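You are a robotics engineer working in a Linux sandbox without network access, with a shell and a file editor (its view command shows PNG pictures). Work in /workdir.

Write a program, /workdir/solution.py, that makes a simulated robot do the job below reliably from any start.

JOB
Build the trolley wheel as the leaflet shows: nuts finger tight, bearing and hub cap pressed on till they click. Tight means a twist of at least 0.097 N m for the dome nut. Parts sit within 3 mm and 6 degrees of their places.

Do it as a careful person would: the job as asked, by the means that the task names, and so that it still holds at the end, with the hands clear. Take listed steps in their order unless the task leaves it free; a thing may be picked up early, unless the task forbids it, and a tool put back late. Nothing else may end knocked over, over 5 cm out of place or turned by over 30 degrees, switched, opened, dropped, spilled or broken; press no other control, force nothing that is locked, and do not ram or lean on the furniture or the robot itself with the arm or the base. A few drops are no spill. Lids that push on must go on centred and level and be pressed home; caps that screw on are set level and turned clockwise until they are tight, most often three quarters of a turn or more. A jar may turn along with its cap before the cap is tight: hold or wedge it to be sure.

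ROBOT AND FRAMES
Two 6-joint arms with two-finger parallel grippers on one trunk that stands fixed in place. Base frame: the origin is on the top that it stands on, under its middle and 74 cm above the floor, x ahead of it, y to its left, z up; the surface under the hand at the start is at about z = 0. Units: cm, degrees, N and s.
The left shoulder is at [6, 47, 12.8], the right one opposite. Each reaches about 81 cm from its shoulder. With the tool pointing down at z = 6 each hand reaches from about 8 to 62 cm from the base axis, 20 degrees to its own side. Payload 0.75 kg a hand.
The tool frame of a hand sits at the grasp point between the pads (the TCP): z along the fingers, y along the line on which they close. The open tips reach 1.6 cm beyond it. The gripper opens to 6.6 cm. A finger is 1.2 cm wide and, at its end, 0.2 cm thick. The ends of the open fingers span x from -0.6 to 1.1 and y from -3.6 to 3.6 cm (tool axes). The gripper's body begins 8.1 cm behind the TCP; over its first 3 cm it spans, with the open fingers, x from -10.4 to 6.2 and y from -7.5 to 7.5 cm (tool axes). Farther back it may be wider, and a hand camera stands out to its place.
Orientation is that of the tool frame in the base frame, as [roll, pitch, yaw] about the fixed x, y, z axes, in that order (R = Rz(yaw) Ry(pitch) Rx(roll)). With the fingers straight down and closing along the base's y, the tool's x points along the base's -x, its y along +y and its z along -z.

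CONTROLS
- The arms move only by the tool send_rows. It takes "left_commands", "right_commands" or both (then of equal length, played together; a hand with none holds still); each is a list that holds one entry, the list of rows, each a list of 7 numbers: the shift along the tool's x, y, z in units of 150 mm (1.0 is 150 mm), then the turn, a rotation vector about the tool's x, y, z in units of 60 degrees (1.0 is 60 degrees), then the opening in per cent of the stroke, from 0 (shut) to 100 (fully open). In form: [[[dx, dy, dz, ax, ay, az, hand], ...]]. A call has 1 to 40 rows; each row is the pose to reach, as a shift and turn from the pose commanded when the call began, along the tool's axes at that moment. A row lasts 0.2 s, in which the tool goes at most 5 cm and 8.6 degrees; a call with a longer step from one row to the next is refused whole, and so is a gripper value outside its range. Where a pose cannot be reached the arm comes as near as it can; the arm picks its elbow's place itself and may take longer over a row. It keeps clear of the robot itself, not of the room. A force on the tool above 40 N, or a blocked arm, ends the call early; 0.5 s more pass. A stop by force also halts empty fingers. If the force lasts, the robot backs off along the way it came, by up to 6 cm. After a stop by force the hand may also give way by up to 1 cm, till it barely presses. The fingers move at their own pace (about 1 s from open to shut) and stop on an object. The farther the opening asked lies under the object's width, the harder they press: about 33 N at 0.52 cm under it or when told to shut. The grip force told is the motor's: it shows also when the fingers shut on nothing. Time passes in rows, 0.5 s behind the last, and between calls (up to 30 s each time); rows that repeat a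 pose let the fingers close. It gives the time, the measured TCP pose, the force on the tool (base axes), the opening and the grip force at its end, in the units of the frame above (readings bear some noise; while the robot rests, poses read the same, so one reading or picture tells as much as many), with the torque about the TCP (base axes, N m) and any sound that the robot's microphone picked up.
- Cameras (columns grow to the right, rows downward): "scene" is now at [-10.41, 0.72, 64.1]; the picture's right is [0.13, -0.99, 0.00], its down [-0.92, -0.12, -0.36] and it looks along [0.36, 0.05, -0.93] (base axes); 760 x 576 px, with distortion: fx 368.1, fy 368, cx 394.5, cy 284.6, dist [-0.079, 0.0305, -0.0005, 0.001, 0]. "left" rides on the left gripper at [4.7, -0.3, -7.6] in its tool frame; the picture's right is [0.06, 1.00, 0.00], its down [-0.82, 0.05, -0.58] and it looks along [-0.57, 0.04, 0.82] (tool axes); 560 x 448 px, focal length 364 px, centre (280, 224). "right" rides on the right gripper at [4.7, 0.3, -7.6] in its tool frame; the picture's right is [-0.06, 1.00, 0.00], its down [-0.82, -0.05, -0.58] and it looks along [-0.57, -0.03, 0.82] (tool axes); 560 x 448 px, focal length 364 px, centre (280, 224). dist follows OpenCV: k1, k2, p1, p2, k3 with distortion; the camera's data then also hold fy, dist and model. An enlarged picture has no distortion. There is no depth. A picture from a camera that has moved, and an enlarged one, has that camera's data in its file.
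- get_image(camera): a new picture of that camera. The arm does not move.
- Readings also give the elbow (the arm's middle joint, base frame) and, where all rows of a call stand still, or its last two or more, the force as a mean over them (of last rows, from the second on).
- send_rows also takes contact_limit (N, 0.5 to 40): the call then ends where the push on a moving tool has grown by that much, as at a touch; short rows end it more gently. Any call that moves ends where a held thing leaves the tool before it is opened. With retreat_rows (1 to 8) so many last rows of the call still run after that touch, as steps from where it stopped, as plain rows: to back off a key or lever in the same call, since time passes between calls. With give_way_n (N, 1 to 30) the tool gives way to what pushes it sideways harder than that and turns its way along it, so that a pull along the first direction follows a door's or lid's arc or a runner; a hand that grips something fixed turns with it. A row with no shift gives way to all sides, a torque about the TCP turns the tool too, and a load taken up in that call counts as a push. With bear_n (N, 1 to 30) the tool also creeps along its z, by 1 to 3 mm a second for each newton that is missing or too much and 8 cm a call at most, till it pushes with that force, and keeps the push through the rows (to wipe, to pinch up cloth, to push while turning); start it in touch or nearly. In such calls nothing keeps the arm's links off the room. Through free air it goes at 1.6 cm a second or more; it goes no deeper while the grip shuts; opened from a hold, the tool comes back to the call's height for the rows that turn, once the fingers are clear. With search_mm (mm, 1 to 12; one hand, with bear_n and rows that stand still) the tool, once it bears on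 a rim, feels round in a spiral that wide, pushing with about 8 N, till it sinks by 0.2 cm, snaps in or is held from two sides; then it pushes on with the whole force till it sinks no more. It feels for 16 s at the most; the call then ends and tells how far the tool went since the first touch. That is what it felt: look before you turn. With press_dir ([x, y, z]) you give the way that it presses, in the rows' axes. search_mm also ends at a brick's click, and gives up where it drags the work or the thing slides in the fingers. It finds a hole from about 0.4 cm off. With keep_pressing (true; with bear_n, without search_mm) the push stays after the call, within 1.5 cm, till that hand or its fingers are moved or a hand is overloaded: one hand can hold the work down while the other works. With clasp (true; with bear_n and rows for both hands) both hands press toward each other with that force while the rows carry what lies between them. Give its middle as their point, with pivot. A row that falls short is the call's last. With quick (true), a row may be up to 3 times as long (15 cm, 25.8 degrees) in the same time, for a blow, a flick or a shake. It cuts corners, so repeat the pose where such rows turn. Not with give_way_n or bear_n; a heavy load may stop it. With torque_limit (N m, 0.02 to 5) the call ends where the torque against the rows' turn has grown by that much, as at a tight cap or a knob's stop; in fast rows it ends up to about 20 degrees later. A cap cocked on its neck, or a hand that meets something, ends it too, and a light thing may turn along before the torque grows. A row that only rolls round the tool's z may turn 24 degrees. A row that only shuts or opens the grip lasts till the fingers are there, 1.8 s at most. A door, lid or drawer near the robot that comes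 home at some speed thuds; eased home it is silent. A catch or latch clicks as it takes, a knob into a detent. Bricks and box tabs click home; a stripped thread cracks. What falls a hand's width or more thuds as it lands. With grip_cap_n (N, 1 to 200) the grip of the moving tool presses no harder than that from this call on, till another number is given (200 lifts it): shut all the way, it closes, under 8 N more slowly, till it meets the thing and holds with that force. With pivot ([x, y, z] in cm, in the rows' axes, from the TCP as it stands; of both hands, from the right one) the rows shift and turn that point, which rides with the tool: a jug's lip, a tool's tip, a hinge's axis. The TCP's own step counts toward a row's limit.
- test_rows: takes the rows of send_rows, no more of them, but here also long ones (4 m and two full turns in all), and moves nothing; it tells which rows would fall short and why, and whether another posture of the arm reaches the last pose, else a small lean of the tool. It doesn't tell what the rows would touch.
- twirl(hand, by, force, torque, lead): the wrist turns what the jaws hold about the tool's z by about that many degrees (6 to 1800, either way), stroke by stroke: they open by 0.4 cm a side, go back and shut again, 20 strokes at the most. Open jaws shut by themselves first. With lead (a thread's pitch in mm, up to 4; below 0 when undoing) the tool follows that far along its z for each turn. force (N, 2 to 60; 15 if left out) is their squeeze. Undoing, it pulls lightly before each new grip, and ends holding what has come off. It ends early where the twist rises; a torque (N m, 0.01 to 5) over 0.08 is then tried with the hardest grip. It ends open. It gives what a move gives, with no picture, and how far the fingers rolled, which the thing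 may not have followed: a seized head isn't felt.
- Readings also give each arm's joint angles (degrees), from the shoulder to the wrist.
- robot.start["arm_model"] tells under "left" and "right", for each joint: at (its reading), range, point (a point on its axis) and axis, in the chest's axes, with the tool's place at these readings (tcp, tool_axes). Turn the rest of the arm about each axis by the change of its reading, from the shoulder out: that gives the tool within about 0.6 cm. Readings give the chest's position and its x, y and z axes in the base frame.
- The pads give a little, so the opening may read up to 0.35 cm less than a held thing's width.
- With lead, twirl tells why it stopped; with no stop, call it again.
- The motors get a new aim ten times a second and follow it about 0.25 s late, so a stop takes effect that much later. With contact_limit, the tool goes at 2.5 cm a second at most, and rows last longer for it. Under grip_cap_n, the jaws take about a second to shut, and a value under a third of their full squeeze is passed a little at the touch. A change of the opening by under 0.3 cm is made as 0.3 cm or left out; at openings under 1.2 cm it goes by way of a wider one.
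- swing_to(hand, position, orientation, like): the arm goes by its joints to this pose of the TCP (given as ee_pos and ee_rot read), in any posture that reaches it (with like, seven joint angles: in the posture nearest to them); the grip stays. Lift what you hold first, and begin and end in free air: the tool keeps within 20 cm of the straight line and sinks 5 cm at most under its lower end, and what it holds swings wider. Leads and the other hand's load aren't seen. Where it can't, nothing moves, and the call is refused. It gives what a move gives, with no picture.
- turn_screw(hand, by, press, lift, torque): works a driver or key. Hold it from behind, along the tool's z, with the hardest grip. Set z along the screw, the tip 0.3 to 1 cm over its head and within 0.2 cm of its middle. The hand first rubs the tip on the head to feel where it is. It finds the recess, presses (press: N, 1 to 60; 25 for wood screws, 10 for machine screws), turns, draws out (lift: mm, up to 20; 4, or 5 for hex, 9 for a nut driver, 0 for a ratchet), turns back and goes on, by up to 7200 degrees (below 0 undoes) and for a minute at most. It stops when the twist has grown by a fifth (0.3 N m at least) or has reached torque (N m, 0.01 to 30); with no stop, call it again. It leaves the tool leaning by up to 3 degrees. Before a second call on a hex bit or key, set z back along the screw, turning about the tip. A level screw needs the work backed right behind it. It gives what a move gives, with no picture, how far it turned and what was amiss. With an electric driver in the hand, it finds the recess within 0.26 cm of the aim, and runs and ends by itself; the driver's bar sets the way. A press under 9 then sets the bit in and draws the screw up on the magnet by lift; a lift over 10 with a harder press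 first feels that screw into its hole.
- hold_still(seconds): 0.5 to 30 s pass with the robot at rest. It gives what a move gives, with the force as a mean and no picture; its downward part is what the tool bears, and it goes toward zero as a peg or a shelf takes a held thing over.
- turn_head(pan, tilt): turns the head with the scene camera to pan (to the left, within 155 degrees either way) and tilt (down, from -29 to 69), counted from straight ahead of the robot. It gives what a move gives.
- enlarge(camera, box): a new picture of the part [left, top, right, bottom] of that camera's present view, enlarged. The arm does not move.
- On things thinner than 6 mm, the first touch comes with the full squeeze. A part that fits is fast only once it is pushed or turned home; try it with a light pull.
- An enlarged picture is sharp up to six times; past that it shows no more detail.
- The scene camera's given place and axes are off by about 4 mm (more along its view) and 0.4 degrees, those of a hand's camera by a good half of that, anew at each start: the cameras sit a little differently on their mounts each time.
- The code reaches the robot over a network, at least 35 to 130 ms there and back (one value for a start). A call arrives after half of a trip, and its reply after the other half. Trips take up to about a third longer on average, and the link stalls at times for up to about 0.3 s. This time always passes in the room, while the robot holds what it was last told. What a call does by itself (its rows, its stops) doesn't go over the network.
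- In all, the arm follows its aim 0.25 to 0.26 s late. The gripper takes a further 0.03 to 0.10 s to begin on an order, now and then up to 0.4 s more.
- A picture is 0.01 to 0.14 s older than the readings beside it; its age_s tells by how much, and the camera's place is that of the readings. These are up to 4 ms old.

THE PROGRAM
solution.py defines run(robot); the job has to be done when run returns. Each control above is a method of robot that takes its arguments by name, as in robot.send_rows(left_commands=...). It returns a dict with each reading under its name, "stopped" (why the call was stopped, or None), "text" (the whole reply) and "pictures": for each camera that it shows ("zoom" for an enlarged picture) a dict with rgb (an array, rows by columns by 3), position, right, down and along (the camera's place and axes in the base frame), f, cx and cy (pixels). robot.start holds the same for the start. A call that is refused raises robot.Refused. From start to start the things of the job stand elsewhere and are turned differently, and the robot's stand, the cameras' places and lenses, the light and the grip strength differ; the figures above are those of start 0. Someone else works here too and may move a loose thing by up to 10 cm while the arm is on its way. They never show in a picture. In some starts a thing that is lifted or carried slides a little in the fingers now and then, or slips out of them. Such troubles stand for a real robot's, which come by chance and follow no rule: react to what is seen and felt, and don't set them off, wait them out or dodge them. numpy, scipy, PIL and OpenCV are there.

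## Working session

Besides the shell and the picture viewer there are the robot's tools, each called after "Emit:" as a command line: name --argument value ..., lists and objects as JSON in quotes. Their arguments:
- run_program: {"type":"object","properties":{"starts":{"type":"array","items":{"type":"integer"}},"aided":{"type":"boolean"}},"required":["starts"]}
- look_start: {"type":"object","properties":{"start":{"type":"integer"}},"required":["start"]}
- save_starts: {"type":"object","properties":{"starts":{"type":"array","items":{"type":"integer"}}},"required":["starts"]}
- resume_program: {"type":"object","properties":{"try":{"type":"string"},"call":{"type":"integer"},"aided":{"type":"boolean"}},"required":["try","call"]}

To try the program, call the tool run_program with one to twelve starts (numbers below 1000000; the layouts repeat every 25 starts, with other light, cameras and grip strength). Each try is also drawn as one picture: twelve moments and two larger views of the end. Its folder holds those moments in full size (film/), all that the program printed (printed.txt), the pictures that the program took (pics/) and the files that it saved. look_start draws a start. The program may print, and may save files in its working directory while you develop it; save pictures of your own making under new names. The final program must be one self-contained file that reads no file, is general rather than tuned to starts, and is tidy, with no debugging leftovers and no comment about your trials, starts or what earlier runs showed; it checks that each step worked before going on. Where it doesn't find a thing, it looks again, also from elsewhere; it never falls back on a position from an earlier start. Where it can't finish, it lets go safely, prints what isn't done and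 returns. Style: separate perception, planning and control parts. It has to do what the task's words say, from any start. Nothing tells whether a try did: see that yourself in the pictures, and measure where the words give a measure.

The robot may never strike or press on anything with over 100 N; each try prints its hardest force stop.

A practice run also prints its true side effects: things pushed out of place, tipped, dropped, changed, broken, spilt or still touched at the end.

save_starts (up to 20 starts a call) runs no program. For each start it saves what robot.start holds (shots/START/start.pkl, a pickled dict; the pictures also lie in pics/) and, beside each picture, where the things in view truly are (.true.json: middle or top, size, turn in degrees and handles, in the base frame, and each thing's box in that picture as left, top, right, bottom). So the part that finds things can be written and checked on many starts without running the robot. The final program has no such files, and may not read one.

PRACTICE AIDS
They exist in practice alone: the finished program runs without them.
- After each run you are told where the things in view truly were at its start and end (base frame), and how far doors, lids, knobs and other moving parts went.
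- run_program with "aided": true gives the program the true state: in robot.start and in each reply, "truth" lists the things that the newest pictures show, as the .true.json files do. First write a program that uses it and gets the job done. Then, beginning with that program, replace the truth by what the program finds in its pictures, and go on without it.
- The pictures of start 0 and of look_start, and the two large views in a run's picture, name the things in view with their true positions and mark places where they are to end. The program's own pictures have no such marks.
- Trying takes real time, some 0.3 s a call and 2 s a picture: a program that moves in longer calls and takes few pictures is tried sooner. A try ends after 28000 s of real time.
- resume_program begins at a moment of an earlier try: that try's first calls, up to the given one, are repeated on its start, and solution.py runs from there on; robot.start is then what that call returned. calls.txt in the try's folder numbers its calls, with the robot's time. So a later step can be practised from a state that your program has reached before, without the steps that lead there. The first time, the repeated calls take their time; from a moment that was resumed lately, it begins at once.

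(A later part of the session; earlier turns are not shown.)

```bash
cd /workdir && cat src/d_find.py src/e_hand.py src/f_kin.py src/h_room.py
```

```text
# ======================================================================================
# Perception: finding parts
# ======================================================================================
TABLE = np.array([(x, y, 0.0) for x in range(-10, 45, 2) for y in range(-54, 55, 2)])


def correlate(view, seen, template):
    """How well a template (NaN: any value) matches the seen part of a view, at each place."""
    used = np.isfinite(template).astype(np.float32)
    pattern = np.nan_to_num(template)
    seen = seen.astype(np.float32)
    view = (view - view.mean()) * seen

    def slide(image, kernel):
        return cv2.filter2D(image, -1, kernel, borderType=cv2.BORDER_CONSTANT)

    count = np.maximum(slide(seen, used), 1)
    view_sum, pattern_sum = slide(view, used), slide(seen, pattern)
    view_spread = np.maximum(slide(view * view, used) - view_sum ** 2 / count, 0) + 50 * count
    pattern_spread = np.maximum(slide(seen, pattern * pattern) - pattern_sum ** 2 / count, 0) + 1e-3 * count
    score = (slide(view, pattern) - view_sum * pattern_sum / count) / np.sqrt(view_spread * pattern_spread)
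    return score * (count > 0.7 * used.sum())


def marks_in(picture, mark):
    """(score, point) for the places over the table where a picture shows a mark."""
    area = TABLE[picture.shows(picture.pixels(TABLE + mark.height * UP))]
    if not len(area):
        return []
    x, y = np.meshgrid(*(np.arange(low - 3, high + 3, mark.step) for low, high in zip(area.min(0)[:2], area.max(0)[:2])))
    grid = np.stack([x, y, np.full_like(x, mark.height)], -1)
    pixels = picture.pixels(grid)
    view, seen = sample(picture.channel(mark.channel), pixels), picture.shows(pixels)
    score = np.max([correlate(view, seen, template) for template in mark.templates], 0)
    peaks = (score > mark.least) & (score == cv2.dilate(score, np.ones(mark.templates[0].shape, np.uint8)))
    return list(zip(score[peaks], grid[peaks]))


def tiles_of(picture):
    """Overlapping boxes of a picture that, enlarged, show the table finely enough for the small parts."""
    area = TABLE[picture.shows(picture.pixels(TABLE))]
    if not len(area):
        return []
    pixels, whole = picture.pixels(area), np.array([picture.width, picture.height])
    distance = np.median(np.linalg.norm(area - picture.camera[:3, 3], axis=1))
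    size = whole / np.clip(distance / picture.focal[0] / 0.05, 1.5, 6)
    cells = np.unique((pixels - pixels.min(0)) // (0.8 * size), axis=0)
    middles = np.clip(pixels.min(0) + (cells + 0.5) * 0.8 * size, size / 2, whole - size / 2)
    return [[int(value) for value in np.r_[middle - size / 2, middle + size / 2]] for middle in middles]


def spot_parts(look, wanted, posts):
    """Where parts seem to stand in a camera's view, the likeliest first. `look` takes a picture of a box or of
    the whole, `wanted` tells how many of each kind are sought, and what lies on `posts` or on a part of an
    earlier kind is passed over."""
    whole = look()
    tiles = [] if all(kind.large for kind in wanted) else [look(box) for box in tiles_of(whole)]
    posts, spots = list(posts), {kind: [] for kind in wanted}
    for kind in wanted:
        marks = [mark for picture in ([whole] if kind.large else tiles) for mark in marks_in(picture, kind.mark)]
        marks = [mark for mark in marks if kind not in FAINT or abs(mark[1][0] - 15) < 22]  # the leaflet stands beyond
        for score, point in sorted(marks, key=lambda mark: -mark[0]):
            ray = along_rays(point, whole.camera[:3, 3], np.arange(0, 7, 0.5)[:, None])
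            if len(spots[kind]) < wanted[kind] and clearance(point[None] if kind.large else ray, posts) > 0:
                note("spotted", kind.name, score, point)
                spots[kind].append(np.r_[point[:2], kind.level])
                posts += kind.posts_at(point, 0.5)
    keep(picture=whole, tag="survey")
    return spots


def locate(picture, kind, guess, spread, tilt=0.3):
    """Fits a part that is within `spread` cm and `tilt` degrees of the pose `guess`. Gives None if it is not there."""
    starts = [(guess, spread if kind.large else 0.4)]
    if not kind.large:
        starts += [(standing(point * [1, 1, 0] + kind.level * UP), 0.4) for _, point in marks_in(picture, kind.mark)
                   if flat_distance(point, guess[:3, 3]) < spread]
    sizes = (1,) if kind in FAINT else (0.94, 1, 1.06)  # faint edges do not tell the distance
    yaws, fits = np.arange(0, max(kind.symmetry, 1), 6), []
    for start, reach in starts:
        place = inverse(picture.camera) @ start
        leeway = (0.5, 0.5, 0.25 if kind in FAINT else 0.12 * place[2, 3], tilt, tilt, 6 if kind.symmetry else 0.01)
        for rough in sweep_edges(picture, place, kind.edges, (reach, reach), kind.grain, yaws, sizes)[:3]:
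            fits += [fit_edges(picture, rough, kind.edges, leeway, 2.5 * kind.grain, tolerance) for tolerance in (0.25, 0.6)]
    fit = max(fits, key=lambda fit: fit.count)
    note("locate", kind.name, fit.share, fit.count, fit.pose[:3, 3], yaw_of(fit.pose), tilt_of(fit.pose))
    keep(picture=picture, tag=kind.name, kind=kind.edges.__name__, guess=guess, place=fit.place, spread=spread, tilt=tilt)
    return fit if fit.share > kind.good and fit.count > 15 else None


def refine(picture, kind, guess):
    """Fits a large part that is within a few millimetres of the pose `guess`. Gives None if it is not there."""
    place = inverse(picture.camera) @ guess
    starts = [place] + sweep_edges(picture, place, kind.edges, (0.6, 0.6), kind.grain / 2)
    fit = max((fit_edges(picture, start, kind.edges, (0.3, 0.3, 0.1, 0.3, 0.3, 0.7), 0.3, tolerance)
               for start in starts for tolerance in (0.25, 0.6)), key=lambda fit: fit.count)
    note("refine", fit.share, fit.count, difference(fit.pose, guess) * [1, 1, 1, 57, 57, 57])
    keep(picture=picture, tag="closely", kind=kind.edges.__name__, guess=guess, place=fit.place)
    return fit if fit.share > 0.35 and fit.count > 20 else None


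def locate_held(picture, kind, guess):
    """Fits a small part that the fingers hold along its y, so that it can only have slid or tipped in its x-z plane."""
    edges, tips, leeway = kind.edges, (0, -8, 8), (0.2, 0.03, 0.2, 0.2, 6.0, 0.1)
    if kind is NUT:
        edges, tips, leeway = nut_top_edges, (0,), (0.2, 0.02, 0.05, 0.2, 0.2, 0.1)
    fits = []
    for tip in tips:
        place = inverse(picture.camera) @ guess @ pose(rotation=turn_y(tip))
        rough, = sweep_edges(picture, place, edges, (0.06, 0.6), kind.grain / 2)
        fits += [fit_edges(picture, rough, edges, leeway, 2.5 * kind.grain, tolerance) for tolerance in (0.25, 0.6)]
    fit = max(fits, key=lambda fit: fit.count)
    note("locate held", kind.name, fit.share, fit.count, difference(inverse(guess) @ fit.pose, np.eye(4)) * [1, 1, 1, 57, 57, 57])
    keep(picture=picture, tag="held " + kind.name, kind=edges.__name__, guess=guess, place=fit.place)
    return fit if fit.share > 0.7 * kind.good else None


def locate_over_seat(picture, kind, seat, most):
    """The pose of a small part that stands up to `most` over its seat; None if it is not on the seat's axis.
    The bearing and the cap may be cocked."""
    edges, top = TOPS[kind]
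    eye, cocked = picture.camera[:3, 3], kind in (BEARING, CAP)
    leeway = (0.3, 0.3, 0.5, *[8 if cocked else 0.3] * 2, 6 if kind.symmetry else 0.01)
    starts = [pose(height * UP) for height in np.arange(0.1, most, 0.5)]
    starts += [pose(0.5 * UP, turn(lean)) for lean in np.radians(20) * spokes(8) if cocked]
    fits = []
    for start in starts:
        place = inverse(picture.camera) @ seat @ start
        rough = sweep_edges(picture, place, edges, (0.15 + 0.15 * most, 0.15 + 0.35 * most), kind.grain,
                            np.arange(0, kind.symmetry + 1, 6))
        fits += [fit_edges(picture, each, edges, leeway, 2.5 * kind.grain) for each in rough[:3]]
    fit = max(fits, key=lambda fit: fit.count)
    heights = np.arange(-0.6, most + 0.6, 0.02)
    ray = along_rays(apply(fit.pose, top * UP), eye, seat[2, 3] + top + heights[:, None])
    aside = np.linalg.norm(ray[:, :2] - seat[:2, 3], axis=1)
    note("height", kind.name, fit.share, fit.count, heights[aside.argmin()], aside.min(), tilt_of(fit.pose))
    keep(picture=picture, tag="seated " + kind.name, kind=edges.__name__, guess=seat, place=fit.place)
    if fit.share < 0.38 or aside.min() > 0.2 + 0.01 * tilt_of(fit.pose):
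        return None
    return pose(seat[:3, 3] + heights[aside.argmin()] * UP, fit.pose[:3, :3])


# ======================================================================================
# Perception: where a hand and its camera truly are
# ======================================================================================
def finger_edges(width, tips):
    """The fingers' silhouette in the tool's frame, as the hand's camera sees it."""
    edges = []
    for side in (-1, 1):
        mirror, shift, inward = np.array([1, side, 1]), np.array([0, width / 2, 0]), [0, -side, 0]
        lines = [((0.973, 0.292, 1.4), (1.376, 1.149, -0.6), [1, 0, 0], 14),
                 ((-0.139, 0.031, 1.3), (-1.707, 0.466, -3.0), inward, 28)]
        if tips:
            lines.append(((0.72, 0.011, 1.597), (-0.1, 0.002, 1.557), inward, 10))
        edges += [segment((start + shift) * mirror, (end + shift) * mirror, out, "log", 1, count)
                  for start, end, out, count in lines]
    return edges


def fit_fingers(picture, mount, width):
    """The tool's pose in the camera's frame, from a picture of the open fingers."""
    leeway, fits = (0.25, 0.25, 0.3, 0.2, 0.2, 0.2), []
    for aside in (0, -0.3, 0.3):
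        for along in (0, -0.5, 0.5, -1.0, 1.0):
            guess = pose([aside, 0, along]) @ inverse(mount)
            rough = fit_edges(picture, guess, lambda eye: finger_edges(width, False), leeway, 0.5)
            fits.append(fit_edges(picture, rough.place, lambda eye: finger_edges(width, True), leeway, 0.1))
    return max(fits, key=lambda fit: fit.count)


def hide_fingers(picture, mount, width):
    finger = [(1.0, -0.08, 1.7), (-0.3, -0.08, 1.7), (1.05, 0.35, 1.6), (2.25, 2.7, -4.1), (-2.7, 0.55, -5.5),
              (-2.7, 6.0, -5.5)]
    carriage = [(2.7, 0.2, -4.2), (2.7, 9.0, -4.2), (0.5, 0.2, -6.0), (0.5, 9.0, -6.0)]
    for side in (-1, 1):
        for body in (finger, carriage):
            picture.hide(apply(inverse(mount), (np.array(body) + [0, width / 2, 0]) * [1, side, 1]))


class Calibration:
    """A Kalman filter for what the readings of an arm leave out. It learns from parts that stand
    upright at a known height, and from one part being seen again at the same spot."""

    OFFSET, SAG, LEVEL, MOUNT, SPOT = slice(0, 6), slice(6, 12), 12, slice(13, 19), slice(19, 22)

    def __init__(self, chain, mount):
        self.chain, self.given_mount = chain, mount
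        self.state = np.zeros(22)
        self.spread = np.diag(np.r_[np.radians([0.8, 1.2, 1.2, 2, 2, 1.5]), np.radians([0, 1, 1, 0, 1, 0]), 0.15,
                                    0.04, 0.03, 0.05, np.radians([0.2] * 3), 0, 0, 0] ** 2)
        self.drift = np.diag(np.r_[np.radians([0.02, 0.03, 0.03, 0.05, 0.05, 0.03]), np.zeros(6), 0.015,
                                   np.zeros(9)] ** 2)

    def offsets(self, angles, state):
        tool, points, axes = self.chain.frames(angles)
        levers = (np.cross((tool[:3, 3] + points[4]) / 2 - points, -UP) * axes).sum(1) / 50
        return state[self.OFFSET] + state[self.SAG] * levers

    def tool(self, angles, state=None):
        state = self.state if state is None else state
        return raised(self.chain.forward(angles + self.offsets(angles, state)), state[self.LEVEL])

    def mount(self, state=None):
        return nudge((self.state if state is None else state)[self.MOUNT]) @ self.given_mount

    def angles_for(self, goal, near):
        """The readings at which the tool truly is at `goal`, or None."""
        angles = self.chain.solve(raised(goal, -self.state[self.LEVEL]), near)
        return None if angles is None else angles - self.offsets(angles, self.state)

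    def learn(self, angles, place, level, depth_error, flat, again):
        """Takes in a part seen at `place` (camera frame) whose underside is at height `level`.
        `flat` says that the fit also tells tilt and yaw; `again` that it was the last part seen."""

        def misses(state):
            part = self.tool(angles, state) @ self.mount(state) @ place
            x, y, yaw = state[self.SPOT]
            return np.r_[part[:3, 3] - [x, y, level], part[:2, 2], np.radians(wrap(yaw_of(part) - np.degrees(yaw), 90))]

        camera = self.tool(angles) @ self.mount()
        part = camera @ place
        if not again or np.linalg.norm(misses(self.state)[:2]) > 1.5:
            self.state[self.SPOT] = [part[0, 3], part[1, 3], np.radians(yaw_of(part))]
            self.spread[self.SPOT, :] = self.spread[:, self.SPOT] = 0
            self.spread[self.SPOT, self.SPOT] = np.diag([25.0, 25.0, 1.0])
        self.spread += self.drift
        ray = (part[:3, 3] - camera[:3, 3]) * depth_error
        noise = np.diag(np.r_[[0.025] * 3, np.radians([0.25] * 3) if flat else [1e3] * 3] ** 2)
        noise[:3, :3] += np.outer(ray, ray)
        miss = misses(self.state)
        slope = np.stack([(misses(self.state + 1e-5 * axis) - miss) / 1e-5 for axis in np.eye(22)], 1)
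        weight = np.linalg.inv(slope @ self.spread @ slope.T + noise)
        surprise = float(miss @ weight @ miss)
        note("learn", miss[:3], np.degrees(miss[3:]), round(surprise, 1))
        if surprise > 40:
            return again and self.learn(angles, place, level, depth_error, flat, False)
        gain = self.spread @ slope.T @ weight
        self.state -= gain @ miss
        self.spread -= gain @ slope @ self.spread
        return True


# ======================================================================================
# Control: an arm's kinematics
# ======================================================================================
class Chain:
    """The six joints of an arm. Angles are in radians."""

    def __init__(self, model, chest):
        self.used = [k for k, axis in enumerate(model["axis"]) if np.linalg.norm(axis) > 0.5]
        self.zero = np.radians(model["at"])[self.used]
        self.low, self.high = np.radians(model["range"])[self.used].T
        self.points = apply(chest, np.array(model["point"])[self.used])
        axes = np.array(model["axis"])[self.used] @ chest[:3, :3].T
        self.axes = axes / np.linalg.norm(axes, axis=1, keepdims=True)
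        u, _, v = np.linalg.svd(np.transpose(model["tool_axes"]))
        self.tool = chest @ pose(model["tcp"], u @ v)

    def frames(self, angles):
        """The tool's pose, and the joints' points and axes."""
        moved, points, axes = np.eye(4), [], []
        for point, axis, rotation in zip(self.points, self.axes, turn(self.axes * (angles - self.zero)[:, None])):
            points.append(moved[:3, :3] @ point + moved[:3, 3])
            axes.append(moved[:3, :3] @ axis)
            moved = moved @ pose(point - rotation @ point, rotation)
        return moved @ self.tool, np.array(points), np.array(axes)

    def forward(self, angles):
        return self.frames(angles)[0]

    def jacobian(self, angles):
        tool, points, axes = self.frames(angles)
        return np.c_[np.cross(axes, tool[:3, 3] - points), axes].T

    def solve(self, goal, angles):
        """The angles near the given ones that put the tool at `goal`; None if there are none."""
        scale = np.array([1, 1, 1, 20, 20, 20])
        for _ in range(60):
            miss = difference(goal, self.forward(angles)) * scale
            if np.abs(miss).max() < 1e-3:
                return angles
            slope = self.jacobian(angles) * scale[:, None]
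            step = np.linalg.solve(slope.T @ slope + 0.05 * np.eye(6), slope.T @ miss)
            angles = angles + step / max(1.0, np.abs(step).max() / 0.4)
        return None


# ======================================================================================
# Planning: room for the hand
# ======================================================================================
MAST_POSTS = [(0, 0, 6.0, 0, 5.0), (0, 0, 4.7, 0, 10.0)] + [(2 - 0.3 * z, 0, 3.8, z - 3, z + 3) for z in range(12, 45, 5)]
BASE_POSTS = [(10.5, 0, 2.0), (6.5, 0, 15.0)]
BLOCK_POSTS = [(4.2, 1.8), (1.3, 3.2)]


def hand_points(opening):
    """Points on the outside of the hand and on the camera's line of sight, in the tool's frame."""
    points = [(1.5, 0, -1.5), (3.0, 0, -4.5)]
    for z, back, front, thick in ((TIP, -0.2, 0.8, 0.2), (0.5, -0.5, 1.1, 0.7), (-0.6, -0.9, 1.4, 1.15),
                                  (-2.0, -1.4, 1.8, 1.8), (-4.1, -2.2, 2.3, 2.7)):
        points += [(x, side * (opening / 2 + y), z) for x in (back, front) for y in (0, thick) for side in (-1, 1)]
    for z in (-7.6, -11.0):
        points += [(x, y, z) for x in (-3, 3) for y in (-7.5, -4, 0, 4, 7.5)]
        points += [(x, y, z) for x in (-10.4, -7, 6.2) for y in (-2, 2)]
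    return np.r_[points, 4.5 * spokes(8) - 15 * UP, 4.5 * spokes(8) - 20 * UP]


def crowding(tool, opening, posts):
    """A cost for how far the hand reaches into things, or towards the table's long edges, where the leaflet stands."""
    points = apply(tool, hand_points(opening))
    beyond = (np.abs(points[:, 0] - 13) - 20 - 0.3 * points[:, 2])[np.abs(points[:, 1]) < 37]
    return 10 * max(0.0, -clearance(points, posts)) + 0.5 * beyond.max(initial=0.0)
```

```bash
cd /workdir && cat src/g_arm.py
```

```text
# ======================================================================================
# Control: moving an arm whose joints are soft and stick
# ======================================================================================
FULL_OPENING = 6.6
TIP = 1.58                    # the fingertips lie this far beyond the tool's origin
MAST = np.array([-4.0, 0.0])  # where the mast passes the height of a travelling gripper
MAST_ROOM, BASE_ROOM = 17.0, 20.0
JOINT_STIFFNESS = np.array([4.0, 5.5])  # of shoulder and elbow, in N m per degree


class Failure(Exception):
    """A step that could not be done."""


class WheelLost(Failure):
    """The wheel has to be found anew."""


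def take_picture(robot, camera, box=None):
    if box is None:
        return Picture(robot.get_image(camera=camera)["pictures"][camera])
    return Picture(robot.enlarge(camera=camera, box=box)["pictures"]["zoom"])


def straight(start, goal, pace):
    """Poses on the straight way to `goal`, at most `pace` cm and 6 degrees apart."""
    step = difference(goal, start)
    count = int(np.ceil(max(np.linalg.norm(step[:3]) / pace, np.degrees(np.linalg.norm(step[3:])) / 6, 0.5)))
    return [pose(start[:3, 3] + step[:3] * k / count, turn(step[3:] * k / count) @ start[:3, :3])
            for k in range(1, count + 1)]


def away_from(position, centre, room):
    away = position[:2] - centre[:2]
    return np.r_[centre[:2] + away * max(1.0, room / np.linalg.norm(away)), position[2]]


def through(corners, pace):
    path = []
    for before, after in zip(corners, corners[1:]):
        if np.abs(difference(after, before)).max() > 1e-3:
            path += straight(before, after, pace)
    return path or corners[-1:]


class Arm:
    """One arm. Its goals are true poses of the tool; it turns them into commands that allow for the
    calibration and for how far each joint trails its command in either direction."""

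    def __init__(self, robot, side):
        start = robot.start
        self.robot, self.side = robot, side
        self.chain = Chain(start["arm_model"][side], pose(start["chest position"], np.transpose(start["chest axes"])))
        self.shoulder = self.chain.points[1]
        self.clockwise = np.sign(self.chain.axes[5] @ self.chain.tool[:3, 2])
        self.lens = Picture(start["pictures"][side])
        self.told_mount = inverse(self.chain.tool) @ self.lens.camera
        self.calibration = Calibration(self.chain, self.told_mount)
        self.camera_fit = 0.75    # how well the fingers' edges matched when the camera's mount was last set
        self.extra_trail = {1: np.zeros(6), -1: np.zeros(6)}
        self.opening = FULL_OPENING
        self.aim = None           # the commanded joint angles; None when the robot has changed them
        self.clicked = False      # whether a click was heard since this was last cleared
        self.read(start)

    # ---- readings ----
    def read(self, reply):
        self.reply = reply
        self.width = reply[self.side + "_width"]
        self.clicked |= bool(re.search("heard.*(snap|click)", reply["text"]))
        joints = np.radians(reply[self.side + "_joint angles"])[self.chain.used]
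        rotation = Rotation.from_euler("xyz", reply[self.side + "_ee_rot"], degrees=True).as_matrix()
        angles = self.chain.solve(pose(reply[self.side + "_ee_pos"], rotation), joints)
        self.angles = joints if angles is None else angles
        return reply

    @property
    def tool(self):
        return self.calibration.tool(self.angles)

    @property
    def rolled(self):
        """How far the last joint is turned, in degrees, clockwise as seen along the fingers."""
        return self.clockwise * float(np.degrees(self.angles[5]))

    def bearing(self, position):
        return heading(np.asarray(position)[:2] - self.shoulder[:2])

    def reach(self, position):
        return flat_distance(position, self.shoulder)

    def fit_camera(self):
        """Finds how the camera sits on the hand, from a picture of the open fingers."""
        fit = fit_fingers(take_picture(self.robot, self.side), self.told_mount, self.width)
        note("fingers", self.side, fit.share, difference(inverse(fit.place), self.told_mount))
        if fit.share > self.camera_fit:
            self.calibration.given_mount, self.camera_fit = inverse(fit.place), fit.share

    def look(self, box=None):
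        """A picture from the hand's camera, or a box of it enlarged, with its true pose and the fingers masked."""
        if self.camera_fit < 0.85 and self.width > FULL_OPENING - 0.2:
            self.fit_camera()
        picture = take_picture(self.robot, self.side, box)
        angles = self.chain.solve(picture.camera @ inverse(self.told_mount), self.angles)
        self.angles = self.angles if angles is None else angles
        picture.camera = self.tool @ self.calibration.mount()
        hide_fingers(picture, self.calibration.mount(), self.width)
        return picture

    def look_at(self, point, radius):
        self.lens.camera = self.tool @ self.calibration.mount()
        return self.look(self.lens.box_round(point, radius))

    def viewpoint(self, target, facing, distance, pitch=0.0, angle=20.0):
        """The tool's pose from which the camera has `target` at a distance, `angle` degrees off the fingers."""
        rotation = pointing_down((0, 0, 0), facing, pitch)[:3, :3]
        return pose(target - rotation @ (self.told_mount[:3, 3] + distance * turn_y(-angle) @ UP), rotation)

    # ---- commands ----
    def trail(self, angles, way):
        """How far each joint's command must lead it while it turns in the direction `way`."""
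        reach = self.reach(self.chain.forward(angles)[:3, 3])
        usual = ([0.2, 0.6 - 0.017 * reach, 0.1, 0.1, 0.1, 0.2] if way > 0 else
                 [-0.2, -0.05 * reach, -0.65, -0.1, -0.22, -0.2])
        return np.radians(usual) + self.extra_trail[way]

    def lead(self, force=None):
        """How far the command must lead each joint for the hand to bear down with a force. With none, it is
        the middle of the joints' play, where the hand stays and presses on nothing."""
        lead = (self.trail(self.angles, 1) + self.trail(self.angles, -1)) / 2
        if force is not None:
            torques = -self.chain.jacobian(self.angles)[2, 1:3] * force / 100
            lead[1:3] = self.trail(self.angles, 1)[1:3] + np.radians(torques / JOINT_STIFFNESS)
        return lead

    def rows(self, aims, opening):
        """Rows that lead through the given commanded joint angles."""
        start = self.chain.forward(self.aim)
        poses = [self.chain.forward(aim) for aim in aims]
        return [self.row(inverse(start) @ each, opening) for each in poses]

    @staticmethod
    def row(step, opening):
        return [*map(float, step[:3, 3] / 15), *map(float, np.degrees(rotvec_of(step[:3, :3])) / 60),
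                float(np.clip(100 * opening / FULL_OPENING, 0, 100))]

    def send(self, rows, **options):
        return self.read(self.robot.send_rows(**{self.side + "_commands": [rows]}, **options))

    def command(self, aims, **options):
        """Leads the joints' command through the given angles. Gives the robot's reply."""
        reply = self.send(self.rows(aims, self.opening), **options)
        self.aim = None if "short" in reply["text"] else self.angles if reply["stopped"] else aims[-1]
        return reply

    def take_command(self):
        """Gives the arm a known command where it stands. Only for free air."""
        aim = self.angles + self.lead()
        goal = self.chain.forward(aim)
        like = np.zeros(7)
        like[self.chain.used] = np.degrees(aim)
        try:
            self.read(self.robot.swing_to(hand=self.side, position=goal[:3, 3].tolist(), like=like.tolist(),
                                          orientation=Rotation.from_matrix(goal[:3, :3]).as_euler("xyz", degrees=True).tolist()))
        except self.robot.Refused:
            self.read(self.robot.hold_still(seconds=0.5))
        self.aim = aim

    def plan(self, path):
        """The joint angles along a path of true poses, or None where one is out of reach."""
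        angles, result = self.angles, []
        for goal in path:
            angles = self.calibration.angles_for(goal, angles)
            if angles is None or np.any(angles < self.chain.low + 0.05) or np.any(angles > self.chain.high - 0.05):
                return None
            result.append(angles)
        return result

    def follow(self, path, opening=None, free=True, **options):
        """Moves through a list of true poses, one row each. `free` says that nothing is touched on
        the way, so that the move tells how far the joints trail."""
        if self.aim is None:
            self.take_command()
        self.opening = self.opening if opening is None else opening
        targets = self.plan(path)
        if targets is None:
            raise Failure("a pose is out of the %s arm's reach" % self.side)
        aims, before = [], self.angles
        lead, heading_of = self.aim - self.angles, np.zeros(6)
        for target in targets:
            step = target - before
            wanted = np.where(step > 0, self.trail(target, 1), self.trail(target, -1))
            change = (wanted - lead) * np.minimum(1, np.abs(step) / np.radians(0.08))
            lead = lead + change
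            heading_of = np.where(heading_of * step > 0, heading_of + step, np.where(np.abs(step) > 2e-4, step, heading_of))
            if np.abs(change).max() > np.radians(0.5):
                aims.append(before + lead)
            aims.append(target + lead)
            before = target
        aims = self.within_row_limits(aims) + aims[-1:]
        for first in range(0, len(aims), 20):
            reply = self.command(aims[first:first + 20], **options)
            if reply["stopped"] or self.aim is None:
                note("force", reply[self.side + "_force"], np.degrees(np.array(aims[first:first + 20]) - self.angles)[:8])
                raise Failure("the %s arm was stopped: %s" % (self.side, reply["stopped"] or "it fell short"))
        note("moved", self.side, self.tool[:3, 3], difference(self.tool, path[-1])[:3], np.degrees(self.aim - self.angles), np.degrees(heading_of))
        if free:
            for way in (1, -1):
                error = self.aim - self.angles - self.trail(self.angles, way)
                self.extra_trail[way] += 0.5 * np.clip(error, -0.02, 0.02) * (heading_of * way > np.radians(0.25))

    def within_row_limits(self, aims):
        result, before = [], self.aim
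        for aim in aims:
            step = difference(self.chain.forward(aim), self.chain.forward(before))
            count = int(np.ceil(max(np.linalg.norm(step[:3]) / 4.5, np.degrees(np.linalg.norm(step[3:])) / 8, 0.5)))
            result += [before + (aim - before) * k / count for k in range(1, count + 1)]
            before = aim
        return result

    def can_follow(self, path, opening, then=()):
        """Whether a path, and some further poses near its end, are in reach and clear of the robot itself."""
        targets = self.plan(path + list(then))
        if targets is None:
            return False
        if self.aim is None:
            self.take_command()
        picked = np.unique(np.r_[np.linspace(0, len(path) - 1, 30).round(), len(path):len(targets)].astype(int))
        try:
            reply = self.robot.test_rows(**{self.side + "_commands": [self.rows([targets[k] for k in picked], opening)]})
        except self.robot.Refused:
            return False
        return "every row is in reach" in reply["text"]

    def move(self, goal, pace=2.5, **options):
        self.follow(straight(self.tool, goal, pace), **options)

    def lift(self, height, pace=1.0, **options):
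        self.move(raised(self.tool, height), pace, **options)

    def settle(self, goal, tolerance=0.06, run_up=1.5, tries=6):
        """Comes to rest at `goal`, taking a run-up from above as often as the joints stick short of it."""
        side = np.cross(UP, direction(self.bearing(goal[:3, 3])))
        start = pose(run_up * (UP + 0.25 * side - 0.2 * np.cross(side, UP))) @ goal
        for _ in range(tries):
            self.move(start)
            self.follow(straight(start, goal, 0.5))
            miss = difference(self.tool, goal)
            if np.linalg.norm(miss[:2]) < tolerance and abs(miss[2]) < 2.5 * tolerance:
                break

    def in_the_open(self, position):
        return away_from(away_from(position, MAST, MAST_ROOM), self.shoulder, BASE_ROOM)

    def route(self, goal, height):
        """A way to `goal`: up to `height`, across, clear of the mast and the arm's base, then down."""
        start = self.tool
        if flat_distance(start[:3, 3], goal[:3, 3]) < 6 and min(start[2, 3], goal[2, 3]) > height - 6 \
                and np.linalg.norm(difference(goal, start)[3:]) < np.radians(45):
            return straight(start, goal, 2.5)
        ends = [pose(np.r_[end[:2, 3], max(end[2, 3], height)], end[:3, :3]) for end in (start, goal)]
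        places = [self.in_the_open(end[:3, 3]) for end in ends]
        twists = [wrap(facing_of(end) - self.bearing(end[:3, 3])) for end in ends]
        leans = [rotvec_of(turn_z(-facing_of(end)) @ end[:3, :3] @ np.diag([-1.0, 1.0, -1.0])) for end in ends]
        count = int(np.ceil(max(np.linalg.norm(places[1] - places[0]) / 2.5, abs(twists[1] - twists[0]) / 6, 1)))
        corners = [start, ends[0]]
        for share in np.arange(count + 1) / count:
            place, twist, lean = (first + share * (last - first) for first, last in (places, twists, leans))
            place = self.in_the_open(place)
            corners.append(pose(place, turn_z(self.bearing(place) + twist) @ turn(lean) @ np.diag([-1.0, 1.0, -1.0])))
        return through(corners + [ends[1], goal], 3.0)

    def travel(self, goal, height=15.0, **options):
        self.follow(self.route(goal, height), **options)

    # ---- fingers and forces ----
    def grip(self, opening, **options):
        """Opens or shuts the fingers where the hand is."""
        self.opening = opening
        self.send([self.row(np.eye(4), opening)] * 2, **options)

    def holds(self, width):
        return self.opening == 0 and width - 0.45 < self.width < width + 0.3

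    def back_off(self, distance):
        """Draws the hand back along its fingers, whatever its command has become."""
        count = int(np.ceil(distance))
        self.send([self.row(pose(-UP * distance * k / count), self.opening) for k in range(1, count + 1)])
        self.aim = None

    def let_go(self):
        """Lowers the hand till it touches, opens it and draws it back."""
        down = self.tool[:3, :3].T @ -UP * max(self.tool[2, 3] - TIP, 0.0)
        self.send([self.row(pose(down * k / 30), self.opening) for k in range(1, 31)], contact_limit=8)
        self.grip(FULL_OPENING)
        self.back_off(6)

    def seek(self, force, width):
        """Bears down and feels round in a spiral till what it holds sinks in."""
        self.send([self.row(np.eye(4), self.opening)] * 10, bear_n=force, search_mm=10 * width)
        self.aim = None

    def over(self, anchor):
        """The pose `anchor`, but at the hand's present height and roll."""
        return pose(np.r_[anchor[:2, 3], self.tool[2, 3]], turn_z(facing_of(self.tool) - facing_of(anchor)) @ anchor[:3, :3])

    def angles_over(self, anchor):
        angles = self.calibration.angles_for(self.over(anchor), self.angles)
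        if angles is None or self.aim is None:
            raise Failure("the %s hand has lost its place" % self.side)
        return angles

    def bear(self, anchor, force=None):
        """Presses straight down over `anchor`; with no force, lets up. Gives the robot's reply."""
        goal = self.angles_over(anchor) + self.lead(force)
        aims = self.within_row_limits([(self.aim + goal) / 2, goal])
        return self.command(aims + aims[-1:] * (1 if force is None else 3))

    def roll(self, anchor, degrees, pace, force=None):
        """Turns the hand clockwise about its fingers by `pace` degrees a row, bearing down with a force or none.
        Gives how many degrees the wrist then lags behind its command."""
        start = self.angles_over(anchor) + self.lead(force)
        start[5] = self.aim[5]
        count, stroke = int(np.ceil(abs(degrees) / pace)), np.eye(6)[5] * np.radians(degrees) * self.clockwise
        aims = self.within_row_limits([start]) + [start + stroke * k / count for k in range(1, count + 1)]
        reply = self.command(aims + aims[-1:])
        if self.aim is None or reply["stopped"]:
            raise Failure("the %s hand could not turn: %s" % (self.side, reply["stopped"] or "it fell short"))
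        return abs(np.degrees(self.aim[5] - self.angles[5]))
```

```bash
cd /workdir && cat src/j_bench.py
```

```text
# ======================================================================================
# Planning: looking for parts, picking them up and setting them down
# ======================================================================================
PAD = 0.3            # the middle of the finger pads lies this far along the tool's x
TYRE_WALL = 7.42     # radius of the middle of the tyre's wall
CARRY = 8.0          # height of a carried part's underside
RIGHTING = 38        # the pitch at which to grip a lying part, so that the hand clears the table once it stands
LOOKOUTS = [(16, 20), (4, 22), (30, 20), (22, 40)]


def upright(frame, height=0.0):
    """A pose stood upright about the point at `height` on its axis."""
    return standing(apply(frame, height * UP) - height * UP, yaw_of(frame))


def nearest_yaw(yaw, wanted, symmetry):
    return wanted + wrap(yaw - wanted, symmetry) if symmetry else wanted


def grasp_of(kind, part, facing, pitch=0.0, side=0):
    """The tool's pose for gripping a part. The tyre is taken by its wall, on the tool's one `side`.
    Pitched fingers have their lowest corner near the part's middle."""
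    tool = pointing_down(part[:3, 3] + kind.tips * UP, facing, pitch)
    return tool @ pose([0.35 * np.sign(pitch) - PAD * (pitch != 0 or kind is not NUT), side * TYRE_WALL, -TIP])


def opening_for(kind):
    return min(FULL_OPENING, kind.width + (0.7 if kind is STUDDED else 1.5))


def carry_height(kind):
    return CARRY + kind.tips + TIP


class Load:
    """A part in a hand. `held` is its pose in the tool's frame, `gripped` was that when the fingers shut."""

    def __init__(self, arm, kind, held):
        self.arm, self.kind, self.held, self.gripped = arm, kind, held, held

    @property
    def pose(self):
        return self.arm.tool @ self.held


class Bench:
    """What is known of the table, and the handling of the parts on it."""

    def __init__(self, robot):
        self.robot = robot
        self.arms = [Arm(robot, side) for side in ("left", "right")]
        self.fixtures = MAST_POSTS + [(*arm.shoulder[:2], *post) for arm in self.arms for post in BASE_POSTS]
        self.loose = {TYRE: 1, OUTER: 1, CAP: 1, BEARING: 1, TUBE: 1, NUT: 4}
        self.spots = {kind: [] for kind in self.loose}
        self.block = []          # cylinders round the block that the tube has been taken off
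        self.wheel = None
        self.witness = None      # the arm that has measured the wheel's pose
        self.stage = STUDDED     # what the wheel looks like by now
        self.nuts = {}           # stud -> whether the nut on it is tight
        self.moved = False       # whether the wheel has been moved since its nuts were counted
        self.load = None
        self.tried = []          # the poses chosen in this step, and in its failed attempts
        self.shunned = []

    # ---- room ----
    def arm_for(self, position):
        arm = min(self.arms, key=lambda arm: arm.reach(position))
        self.park(self.other(arm))
        return arm

    def other(self, arm):
        return self.arms[1 - self.arms.index(arm)]

    def park(self, arm):
        home = pointing_down(arm.shoulder * [1, 1, 0] + [24, 0, 22], 0)
        if np.linalg.norm(difference(home, arm.tool)[:3]) > 3:
            if arm.plan(arm.route(home, 16)) is None:
                arm.move(pointing_down(arm.tool[:3, 3] + 2 * UP, facing_of(arm.tool)))
            arm.travel(home, 16)

    def obstacles(self, leaving=None):
        """Cylinders round all that stands on the table, but for the part at `leaving`."""
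        things = [(kind, spot) for kind, spots in self.spots.items() for spot in spots] + [(self.stage, self.wheel[:3, 3])]
        return self.fixtures + self.block + [post for kind, spot in things for post in kind.posts_at(spot, 0.4)
                                             if leaving is None or flat_distance(spot, leaving) > 1.5]

    def choose(self, arm, options, opening, height, rise=0.0, leaving=None):
        """The cheapest of the (cost, pose, ...) options that the hand can come down to from `rise` above,
        with some room to spare."""
        posts = self.obstacles(leaving)

        def cost(option):
            twist = wrap(facing_of(option[1]) - arm.bearing(option[1][:3, 3]))
            shunned = sum(np.abs(difference(option[1], other) * [1, 1, 1, 8, 8, 8]).max() < 1.5 for other in self.shunned)
            return option[0] + abs(twist) / 90 + 100 * (abs(twist) > 165) + shunned + crowding(option[1], opening, posts)

        for option in sorted(options, key=cost)[:50]:
            goal = option[1]
            spare = [pose(0.6 * direction(angle) + z * UP) @ goal for z in (1.5, -0.3) for angle in (0, 90, 180, 270)]
            if arm.can_follow(arm.route(raised(goal, rise), height), opening, spare):
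                note("chose", cost(option), goal[:3, 3], wrap(facing_of(goal) - arm.bearing(goal[:3, 3])), tilt_of(goal))
                self.tried.append(goal)
                return option[1:]
        raise Failure("the %s hand has no room there" % arm.side)

    def free_spots(self, arm, kind, near):
        """(cost, place) for the nearest places where a part can be set down with room round it."""
        posts = self.obstacles()
        places = [place for place in TABLE if 5 < place[0] < 31 and abs(place[1]) < 47 and 24 < arm.reach(place) < 48
                  and flat_distance(place, MAST) > 21]
        costs = [flat_distance(place, near) / 10 + 2 * max(0.0, kind.posts[0][0] + 3.5 - clearance(place[None], posts))
                 for place in places]
        return [(costs[k], places[k]) for k in np.argsort(costs)[:60]]

    # ---- looking ----
    def view(self, arm, target, distance, twist=0.0, height=14.0, angle=20.0):
        """Takes an empty hand to where its camera has a good view of a point."""
        facing = arm.bearing(target) + twist
        views = [(abs(pitch) / 20 + abs(aside) / 45, arm.viewpoint(target, facing + aside, distance, pitch, angle))
                 for aside in range(-90, 91, 30) for pitch in (0, -15, 15, -30)]
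        arm.travel(self.choose(arm, views, FULL_OPENING, height)[0], height, opening=FULL_OPENING)

    def lookouts(self):
        """Yields picture takers that overlook the table: the scene camera, then the hands from several places."""
        for arm in self.arms:
            self.park(arm)
        yield lambda box=None: take_picture(self.robot, "scene", box)
        for x, y in LOOKOUTS:
            for arm in self.arms:
                target = np.array([x, y * np.sign(arm.shoulder[1]), 0])
                self.park(self.other(arm))
                try:
                    self.view(arm, target, 32, height=18)
                except Failure:
                    continue
                yield arm.look

    def take_stock(self, look, sought=None):
        """Adds the loose parts that a camera shows to those that are known. A tube that is sought may be lying."""
        wanted = {kind: count for kind, count in {**self.loose, LYING_TUBE: 2 * (sought is TUBE)}.items() if count}
        for kind, spots in spot_parts(look, wanted, self.fixtures + self.stage.posts_at(self.wheel[:3, 3], 0.0)).items():
            others = [old for old in self.spots[kind.stood_up] if all(flat_distance(old, new) > 2.5 for new in spots)]
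            self.spots[kind.stood_up] = (spots + others)[:self.loose.get(kind)]

    def survey(self):
        for look in self.lookouts():
            self.take_stock(look)
            if all(len(self.spots[kind]) == count for kind, count in self.loose.items()):
                return

    def wheel_picture(self, arm, point, radius):
        """A picture round a point, with the nuts on the wheel and the part in the hand masked."""
        picture = arm.look_at(point, radius)
        for stud in self.nuts:
            picture.hide_part(NUT, self.wheel @ pose(STUD_PLACES[stud] + FLANGE_TOP * UP))
        if not self.loose[CAP]:
            picture.hide_part(CAP, raised(self.wheel, SEATS[CAP]))
        if self.load and self.load.arm is arm and not self.load.kind.large:
            picture.hide_part(self.load.kind, self.load.pose)
        return picture

    def sight(self, arm, kind, guess, spread, again=False):
        """Measures a standing part with the hand's camera, which also refines the arm's calibration.
        `again` says that the arm has just seen the same part from elsewhere."""
        picture = self.wheel_picture(arm, apply(guess, kind.height / 2 * UP), min(kind.radius, 10 if kind is TYRE else 6) + spread)
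        fit = locate(picture, kind, guess, spread, 6.0 if kind.large else 0.3)
        if fit is None:
            return None
        if kind in LOOKALIKES:
            other, margin = LOOKALIKES[kind]
            rival = locate(picture, other, fit.pose, 0.8, 2.0 if kind.large else 0.3)
            if rival and rival.share + margin > fit.share:
                return None
        flat = bool(kind.large and kind.symmetry)
        level = min((0.0, kind.level), key=lambda level: abs(fit.pose[2, 3] - level) + 0.6 * abs(guess[2, 3] - level))
        depth_error = 0.003 if flat else 0.03 if kind.stood_up in (NUT, TUBE) else 0.008
        level_fits = arm.calibration.learn(arm.angles, fit.place, level, depth_error, flat, again)
        camera = arm.tool @ arm.calibration.mount()
        seen = camera @ fit.place
        if level_fits and not kind.large:
            seen[:3, 3] = along_rays(apply(seen, kind.height * UP), camera[:3, 3], level + kind.height) - kind.height * UP
        return seen

    def sight_wheel(self, arm, spread=3.0, again=False):
        """Measures the wheel, where it was last or else anywhere in the hand's view."""
        before, seen = self.wheel, self.sight(arm, self.stage, self.wheel, spread, again)
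        if seen is None:
            for _, point in sorted(marks_in(arm.look(), self.stage.mark), key=lambda mark: flat_distance(mark[1], self.wheel[:3, 3])):
                self.wheel = standing(point * [1, 1, 0], yaw_of(self.wheel))
                seen = self.sight(arm, self.stage, self.wheel, 3.0)
                if seen is not None:
                    break
            else:
                raise WheelLost("the wheel is not where it was")
        self.wheel = standing(upright(seen, self.stage.mark.height)[:3, 3], nearest_yaw(yaw_of(seen), yaw_of(self.wheel), 90))
        self.witness = arm
        self.moved |= flat_distance(self.wheel[:3, 3], before[:3, 3]) > 4 or abs(wrap(yaw_of(self.wheel) - yaw_of(before))) > 15

    def look_over_wheel(self, arm):
        self.park(self.other(arm))
        self.view(arm, apply(self.wheel, 3 * UP), 24)
        self.sight_wheel(arm)

    def find_wheel(self):
        """Looks for the wheel all over the table."""
        yaw, self.moved = 0.0 if self.wheel is None else yaw_of(self.wheel), True
        for look in self.lookouts():
            for spot in sorted(spot_parts(look, {self.stage: 2}, self.fixtures)[self.stage], key=lambda spot: abs(spot[1])):
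                self.wheel = standing(spot, yaw)
                arm = self.arm_for(spot)
                try:
                    self.view(arm, spot + 3 * UP, 26, height=18)
                    return self.sight_wheel(arm, 4.0)
                except Failure:
                    continue
        raise Failure("the %s was not found" % self.stage.name)

    def calibrate(self, arm):
        """Two views of the wheel from different sides tell how the arm's readings are off."""
        self.park(self.other(arm))
        for distance, twist in ((24, 0), (20, 45 * np.sign(arm.shoulder[1]))):
            self.view(arm, apply(self.wheel, 3 * UP), distance, twist, 18)
            self.sight_wheel(arm, again=twist != 0)

    def inspect_spots(self, kind):
        """Takes a close look at the places where a kind of part was seen, till one is there."""
        while self.spots[kind]:
            spot = max(self.spots[kind], key=lambda spot: np.hypot(spot[0], spot[1]))
            arm = self.arm_for(spot)
            self.spots[kind] = [other for other in self.spots[kind] if other is not spot]
            try:
                self.view(arm, spot + kind.height / 2 * UP, 17 + kind.radius)
            except Failure:
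                continue
            for shape in SHAPES.get(kind, [kind]):
                part = self.sight(arm, shape, standing(spot * [1, 1, not shape.lies]), 4.0)
                if part is not None:
                    self.spots[kind] = ([part[:3, 3]] + self.spots[kind])[:self.loose[kind]]
                    return arm, shape, upright(part)
        return None

    def find(self, kind):
        """Gives the arm that has just seen a loose part, the kind as which it stands or lies there, and its pose."""
        found, lookouts = self.inspect_spots(kind), self.lookouts()
        while found is None:
            look = next(lookouts, None)
            if look is None:
                raise Failure("no %s was found" % kind.name)
            self.take_stock(look, kind)
            found = self.inspect_spots(kind)
        return found

    # ---- handling ----
    def grasps(self, arm, kind, part):
        """(cost, pose, facing, pitch, side) for the ways to grip a part."""
        if kind.lies:
            facings = yaw_of(part) + np.array([0, 180])
        elif kind is NUT:
            facings = yaw_of(part) + np.arange(0, 360, 60)
        elif kind is STUDDED:
            facings = yaw_of(part) + np.arange(45, 360, 90)
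        else:
            facings = arm.bearing(part[:3, 3]) + np.arange(0, 360, 20)
        ways = [(3 * (pitch != 0) + abs(pitch) / 30, facing, pitch)
                for facing in facings for pitch in ((0,) if kind.large else (0, -15, 15, -30, 30))]
        if kind.lies:
            ways += [(-3, yaw_of(part) + turned, RIGHTING) for turned in range(0, 360, kind.symmetry)]
        side = int(np.sign(arm.shoulder[1])) if kind is TYRE else 0
        return [(cost, grasp_of(kind, part, facing, pitch, side), facing, pitch, side) for cost, facing, pitch in ways]

    def grab(self, arm, kind, part):
        """Grips a part that the arm has seen, and lifts it a little."""
        opening, rise = opening_for(kind), max(3.5, kind.height - kind.tips + 2)
        grasp, facing, pitch, side = self.choose(arm, self.grasps(arm, kind, part), opening, 11, rise, part[:3, 3])
        arm.travel(raised(grasp, rise), 11, opening=FULL_OPENING if kind.large else opening + 1.0)
        seen = self.sight(arm, kind, part, 1.0, again=True)
        if seen is None or flat_distance(seen[:3, 3], part[:3, 3]) > 1.0:
            raise Failure("the %s is no longer where it was" % kind.name)
        if kind is not TYRE:
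            yaw = nearest_yaw(yaw_of(seen), yaw_of(part), kind.symmetry)
            facing += yaw - yaw_of(part)
            part = standing(seen[:3, 3], yaw if kind.large or kind is LYING_NUT else facing)
        grasp = grasp_of(kind, part, facing, pitch, side)
        arm.grip(opening)
        arm.settle(raised(grasp, rise - 2.5) if kind.large else grasp, 0.1 if kind.large else 0.06, 1.0)
        if kind.large:
            arm.move(grasp, 0.5)
        held = inverse(arm.tool) @ part
        held[1, 3] = -side * TYRE_WALL
        arm.grip(0)
        note("grabbed", kind.name, held[:3, 3], arm.width)
        if not arm.holds(kind.width):
            raise Failure("the fingers missed the %s" % kind.name)
        if kind is TUBE and part[2, 3] > TUBE.level / 2:
            self.block = [(*part[:2, 3], radius, -5.0, top) for radius, top in BLOCK_POSTS]
        if pitch == RIGHTING:
            kind, held = kind.stood_up, held @ pose([-kind.stood_up.height / 2, 0, kind.height / 2], turn_y(90))
        self.load = Load(arm, kind, held)
        if kind is not STUDDED:
            self.spots[kind.stood_up] = [spot for spot in self.spots[kind.stood_up] if flat_distance(spot, part[:3, 3]) > 1.5]
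        arm.lift(1.0 if kind is STUDDED else 3.0, 0.5, free=False)
        return self.load

    def release(self, rise):
        arm, kind, self.load = self.load.arm, self.load.kind, None
        arm.grip(opening_for(kind) if kind.large else kind.width + 0.9)
        arm.lift(rise, free=False)

    def set_down(self, part, height):
        """Carries the load at a height to the pose `part` on the table, and lets go."""
        load = self.load
        load.arm.travel(raised(part, 1.0) @ inverse(load.held), height)
        load.arm.move(raised(part, -0.1) @ inverse(load.held), 0.3, free=False)
        self.release(load.kind.height - load.kind.tips + 2)

    def set_aside(self):
        """Sets the load down at a free place; a lying one so that it can be stood up from there. The hand
        goes across the arm's direction for a steep pitch, which would else straighten the wrist."""
        arm, kind, tool = self.load.arm, self.load.kind, inverse(self.load.held)
        twists = (-120, -90, -60, 60, 90, 120) if kind.lies or tilt_of(tool) > RIGHTING else range(-60, 61, 30)
        posts, options = self.obstacles(), []
        for cost, spot in self.free_spots(arm, kind, self.load.pose[:3, 3]):
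            for twist in twists:
                part = standing(spot, arm.bearing(spot) + twist - facing_of(tool))
                next_grip = kind.lies * crowding(grasp_of(kind, part, yaw_of(part), RIGHTING), opening_for(kind), posts)
                options.append((cost + next_grip, part @ tool, part))
        _, part = self.choose(arm, options, 0, carry_height(kind), 1.0)
        self.set_down(part, carry_height(kind))
        self.spots[kind.stood_up].append(part[:3, 3])

    def fetch(self, kind):
        """Picks up a part with the hand upright. One that lies, or is in a cramped place, is first stood at a free one."""
        for _ in range(8):
            load = self.grab(*self.find(kind))
            if load.kind is kind and tilt_of(load.held) < 8:
                return load
            self.set_aside()
        raise Failure("the %s cannot be taken with the hand upright" % kind.name)

    def clear_hands(self):
        """Sets down what is still held and parks the hands."""
        reply = self.robot.hold_still(seconds=0.5)
        for arm in self.arms:
            arm.read(reply)
            if not (self.load and self.load.arm is arm and arm.holds(self.load.kind.width)):
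                self.load = None if self.load and self.load.arm is arm else self.load
                arm.grip(min(FULL_OPENING, arm.width + 0.8))
            if arm.tool[2, 3] < 13:
                arm.back_off(4)
        if self.load:
            self.park(self.other(self.load.arm))
            if self.load.kind is STUDDED:
                self.set_down(self.wheel, 0.0)
            else:
                self.set_aside()
        for arm in self.arms:
            self.park(arm)
```

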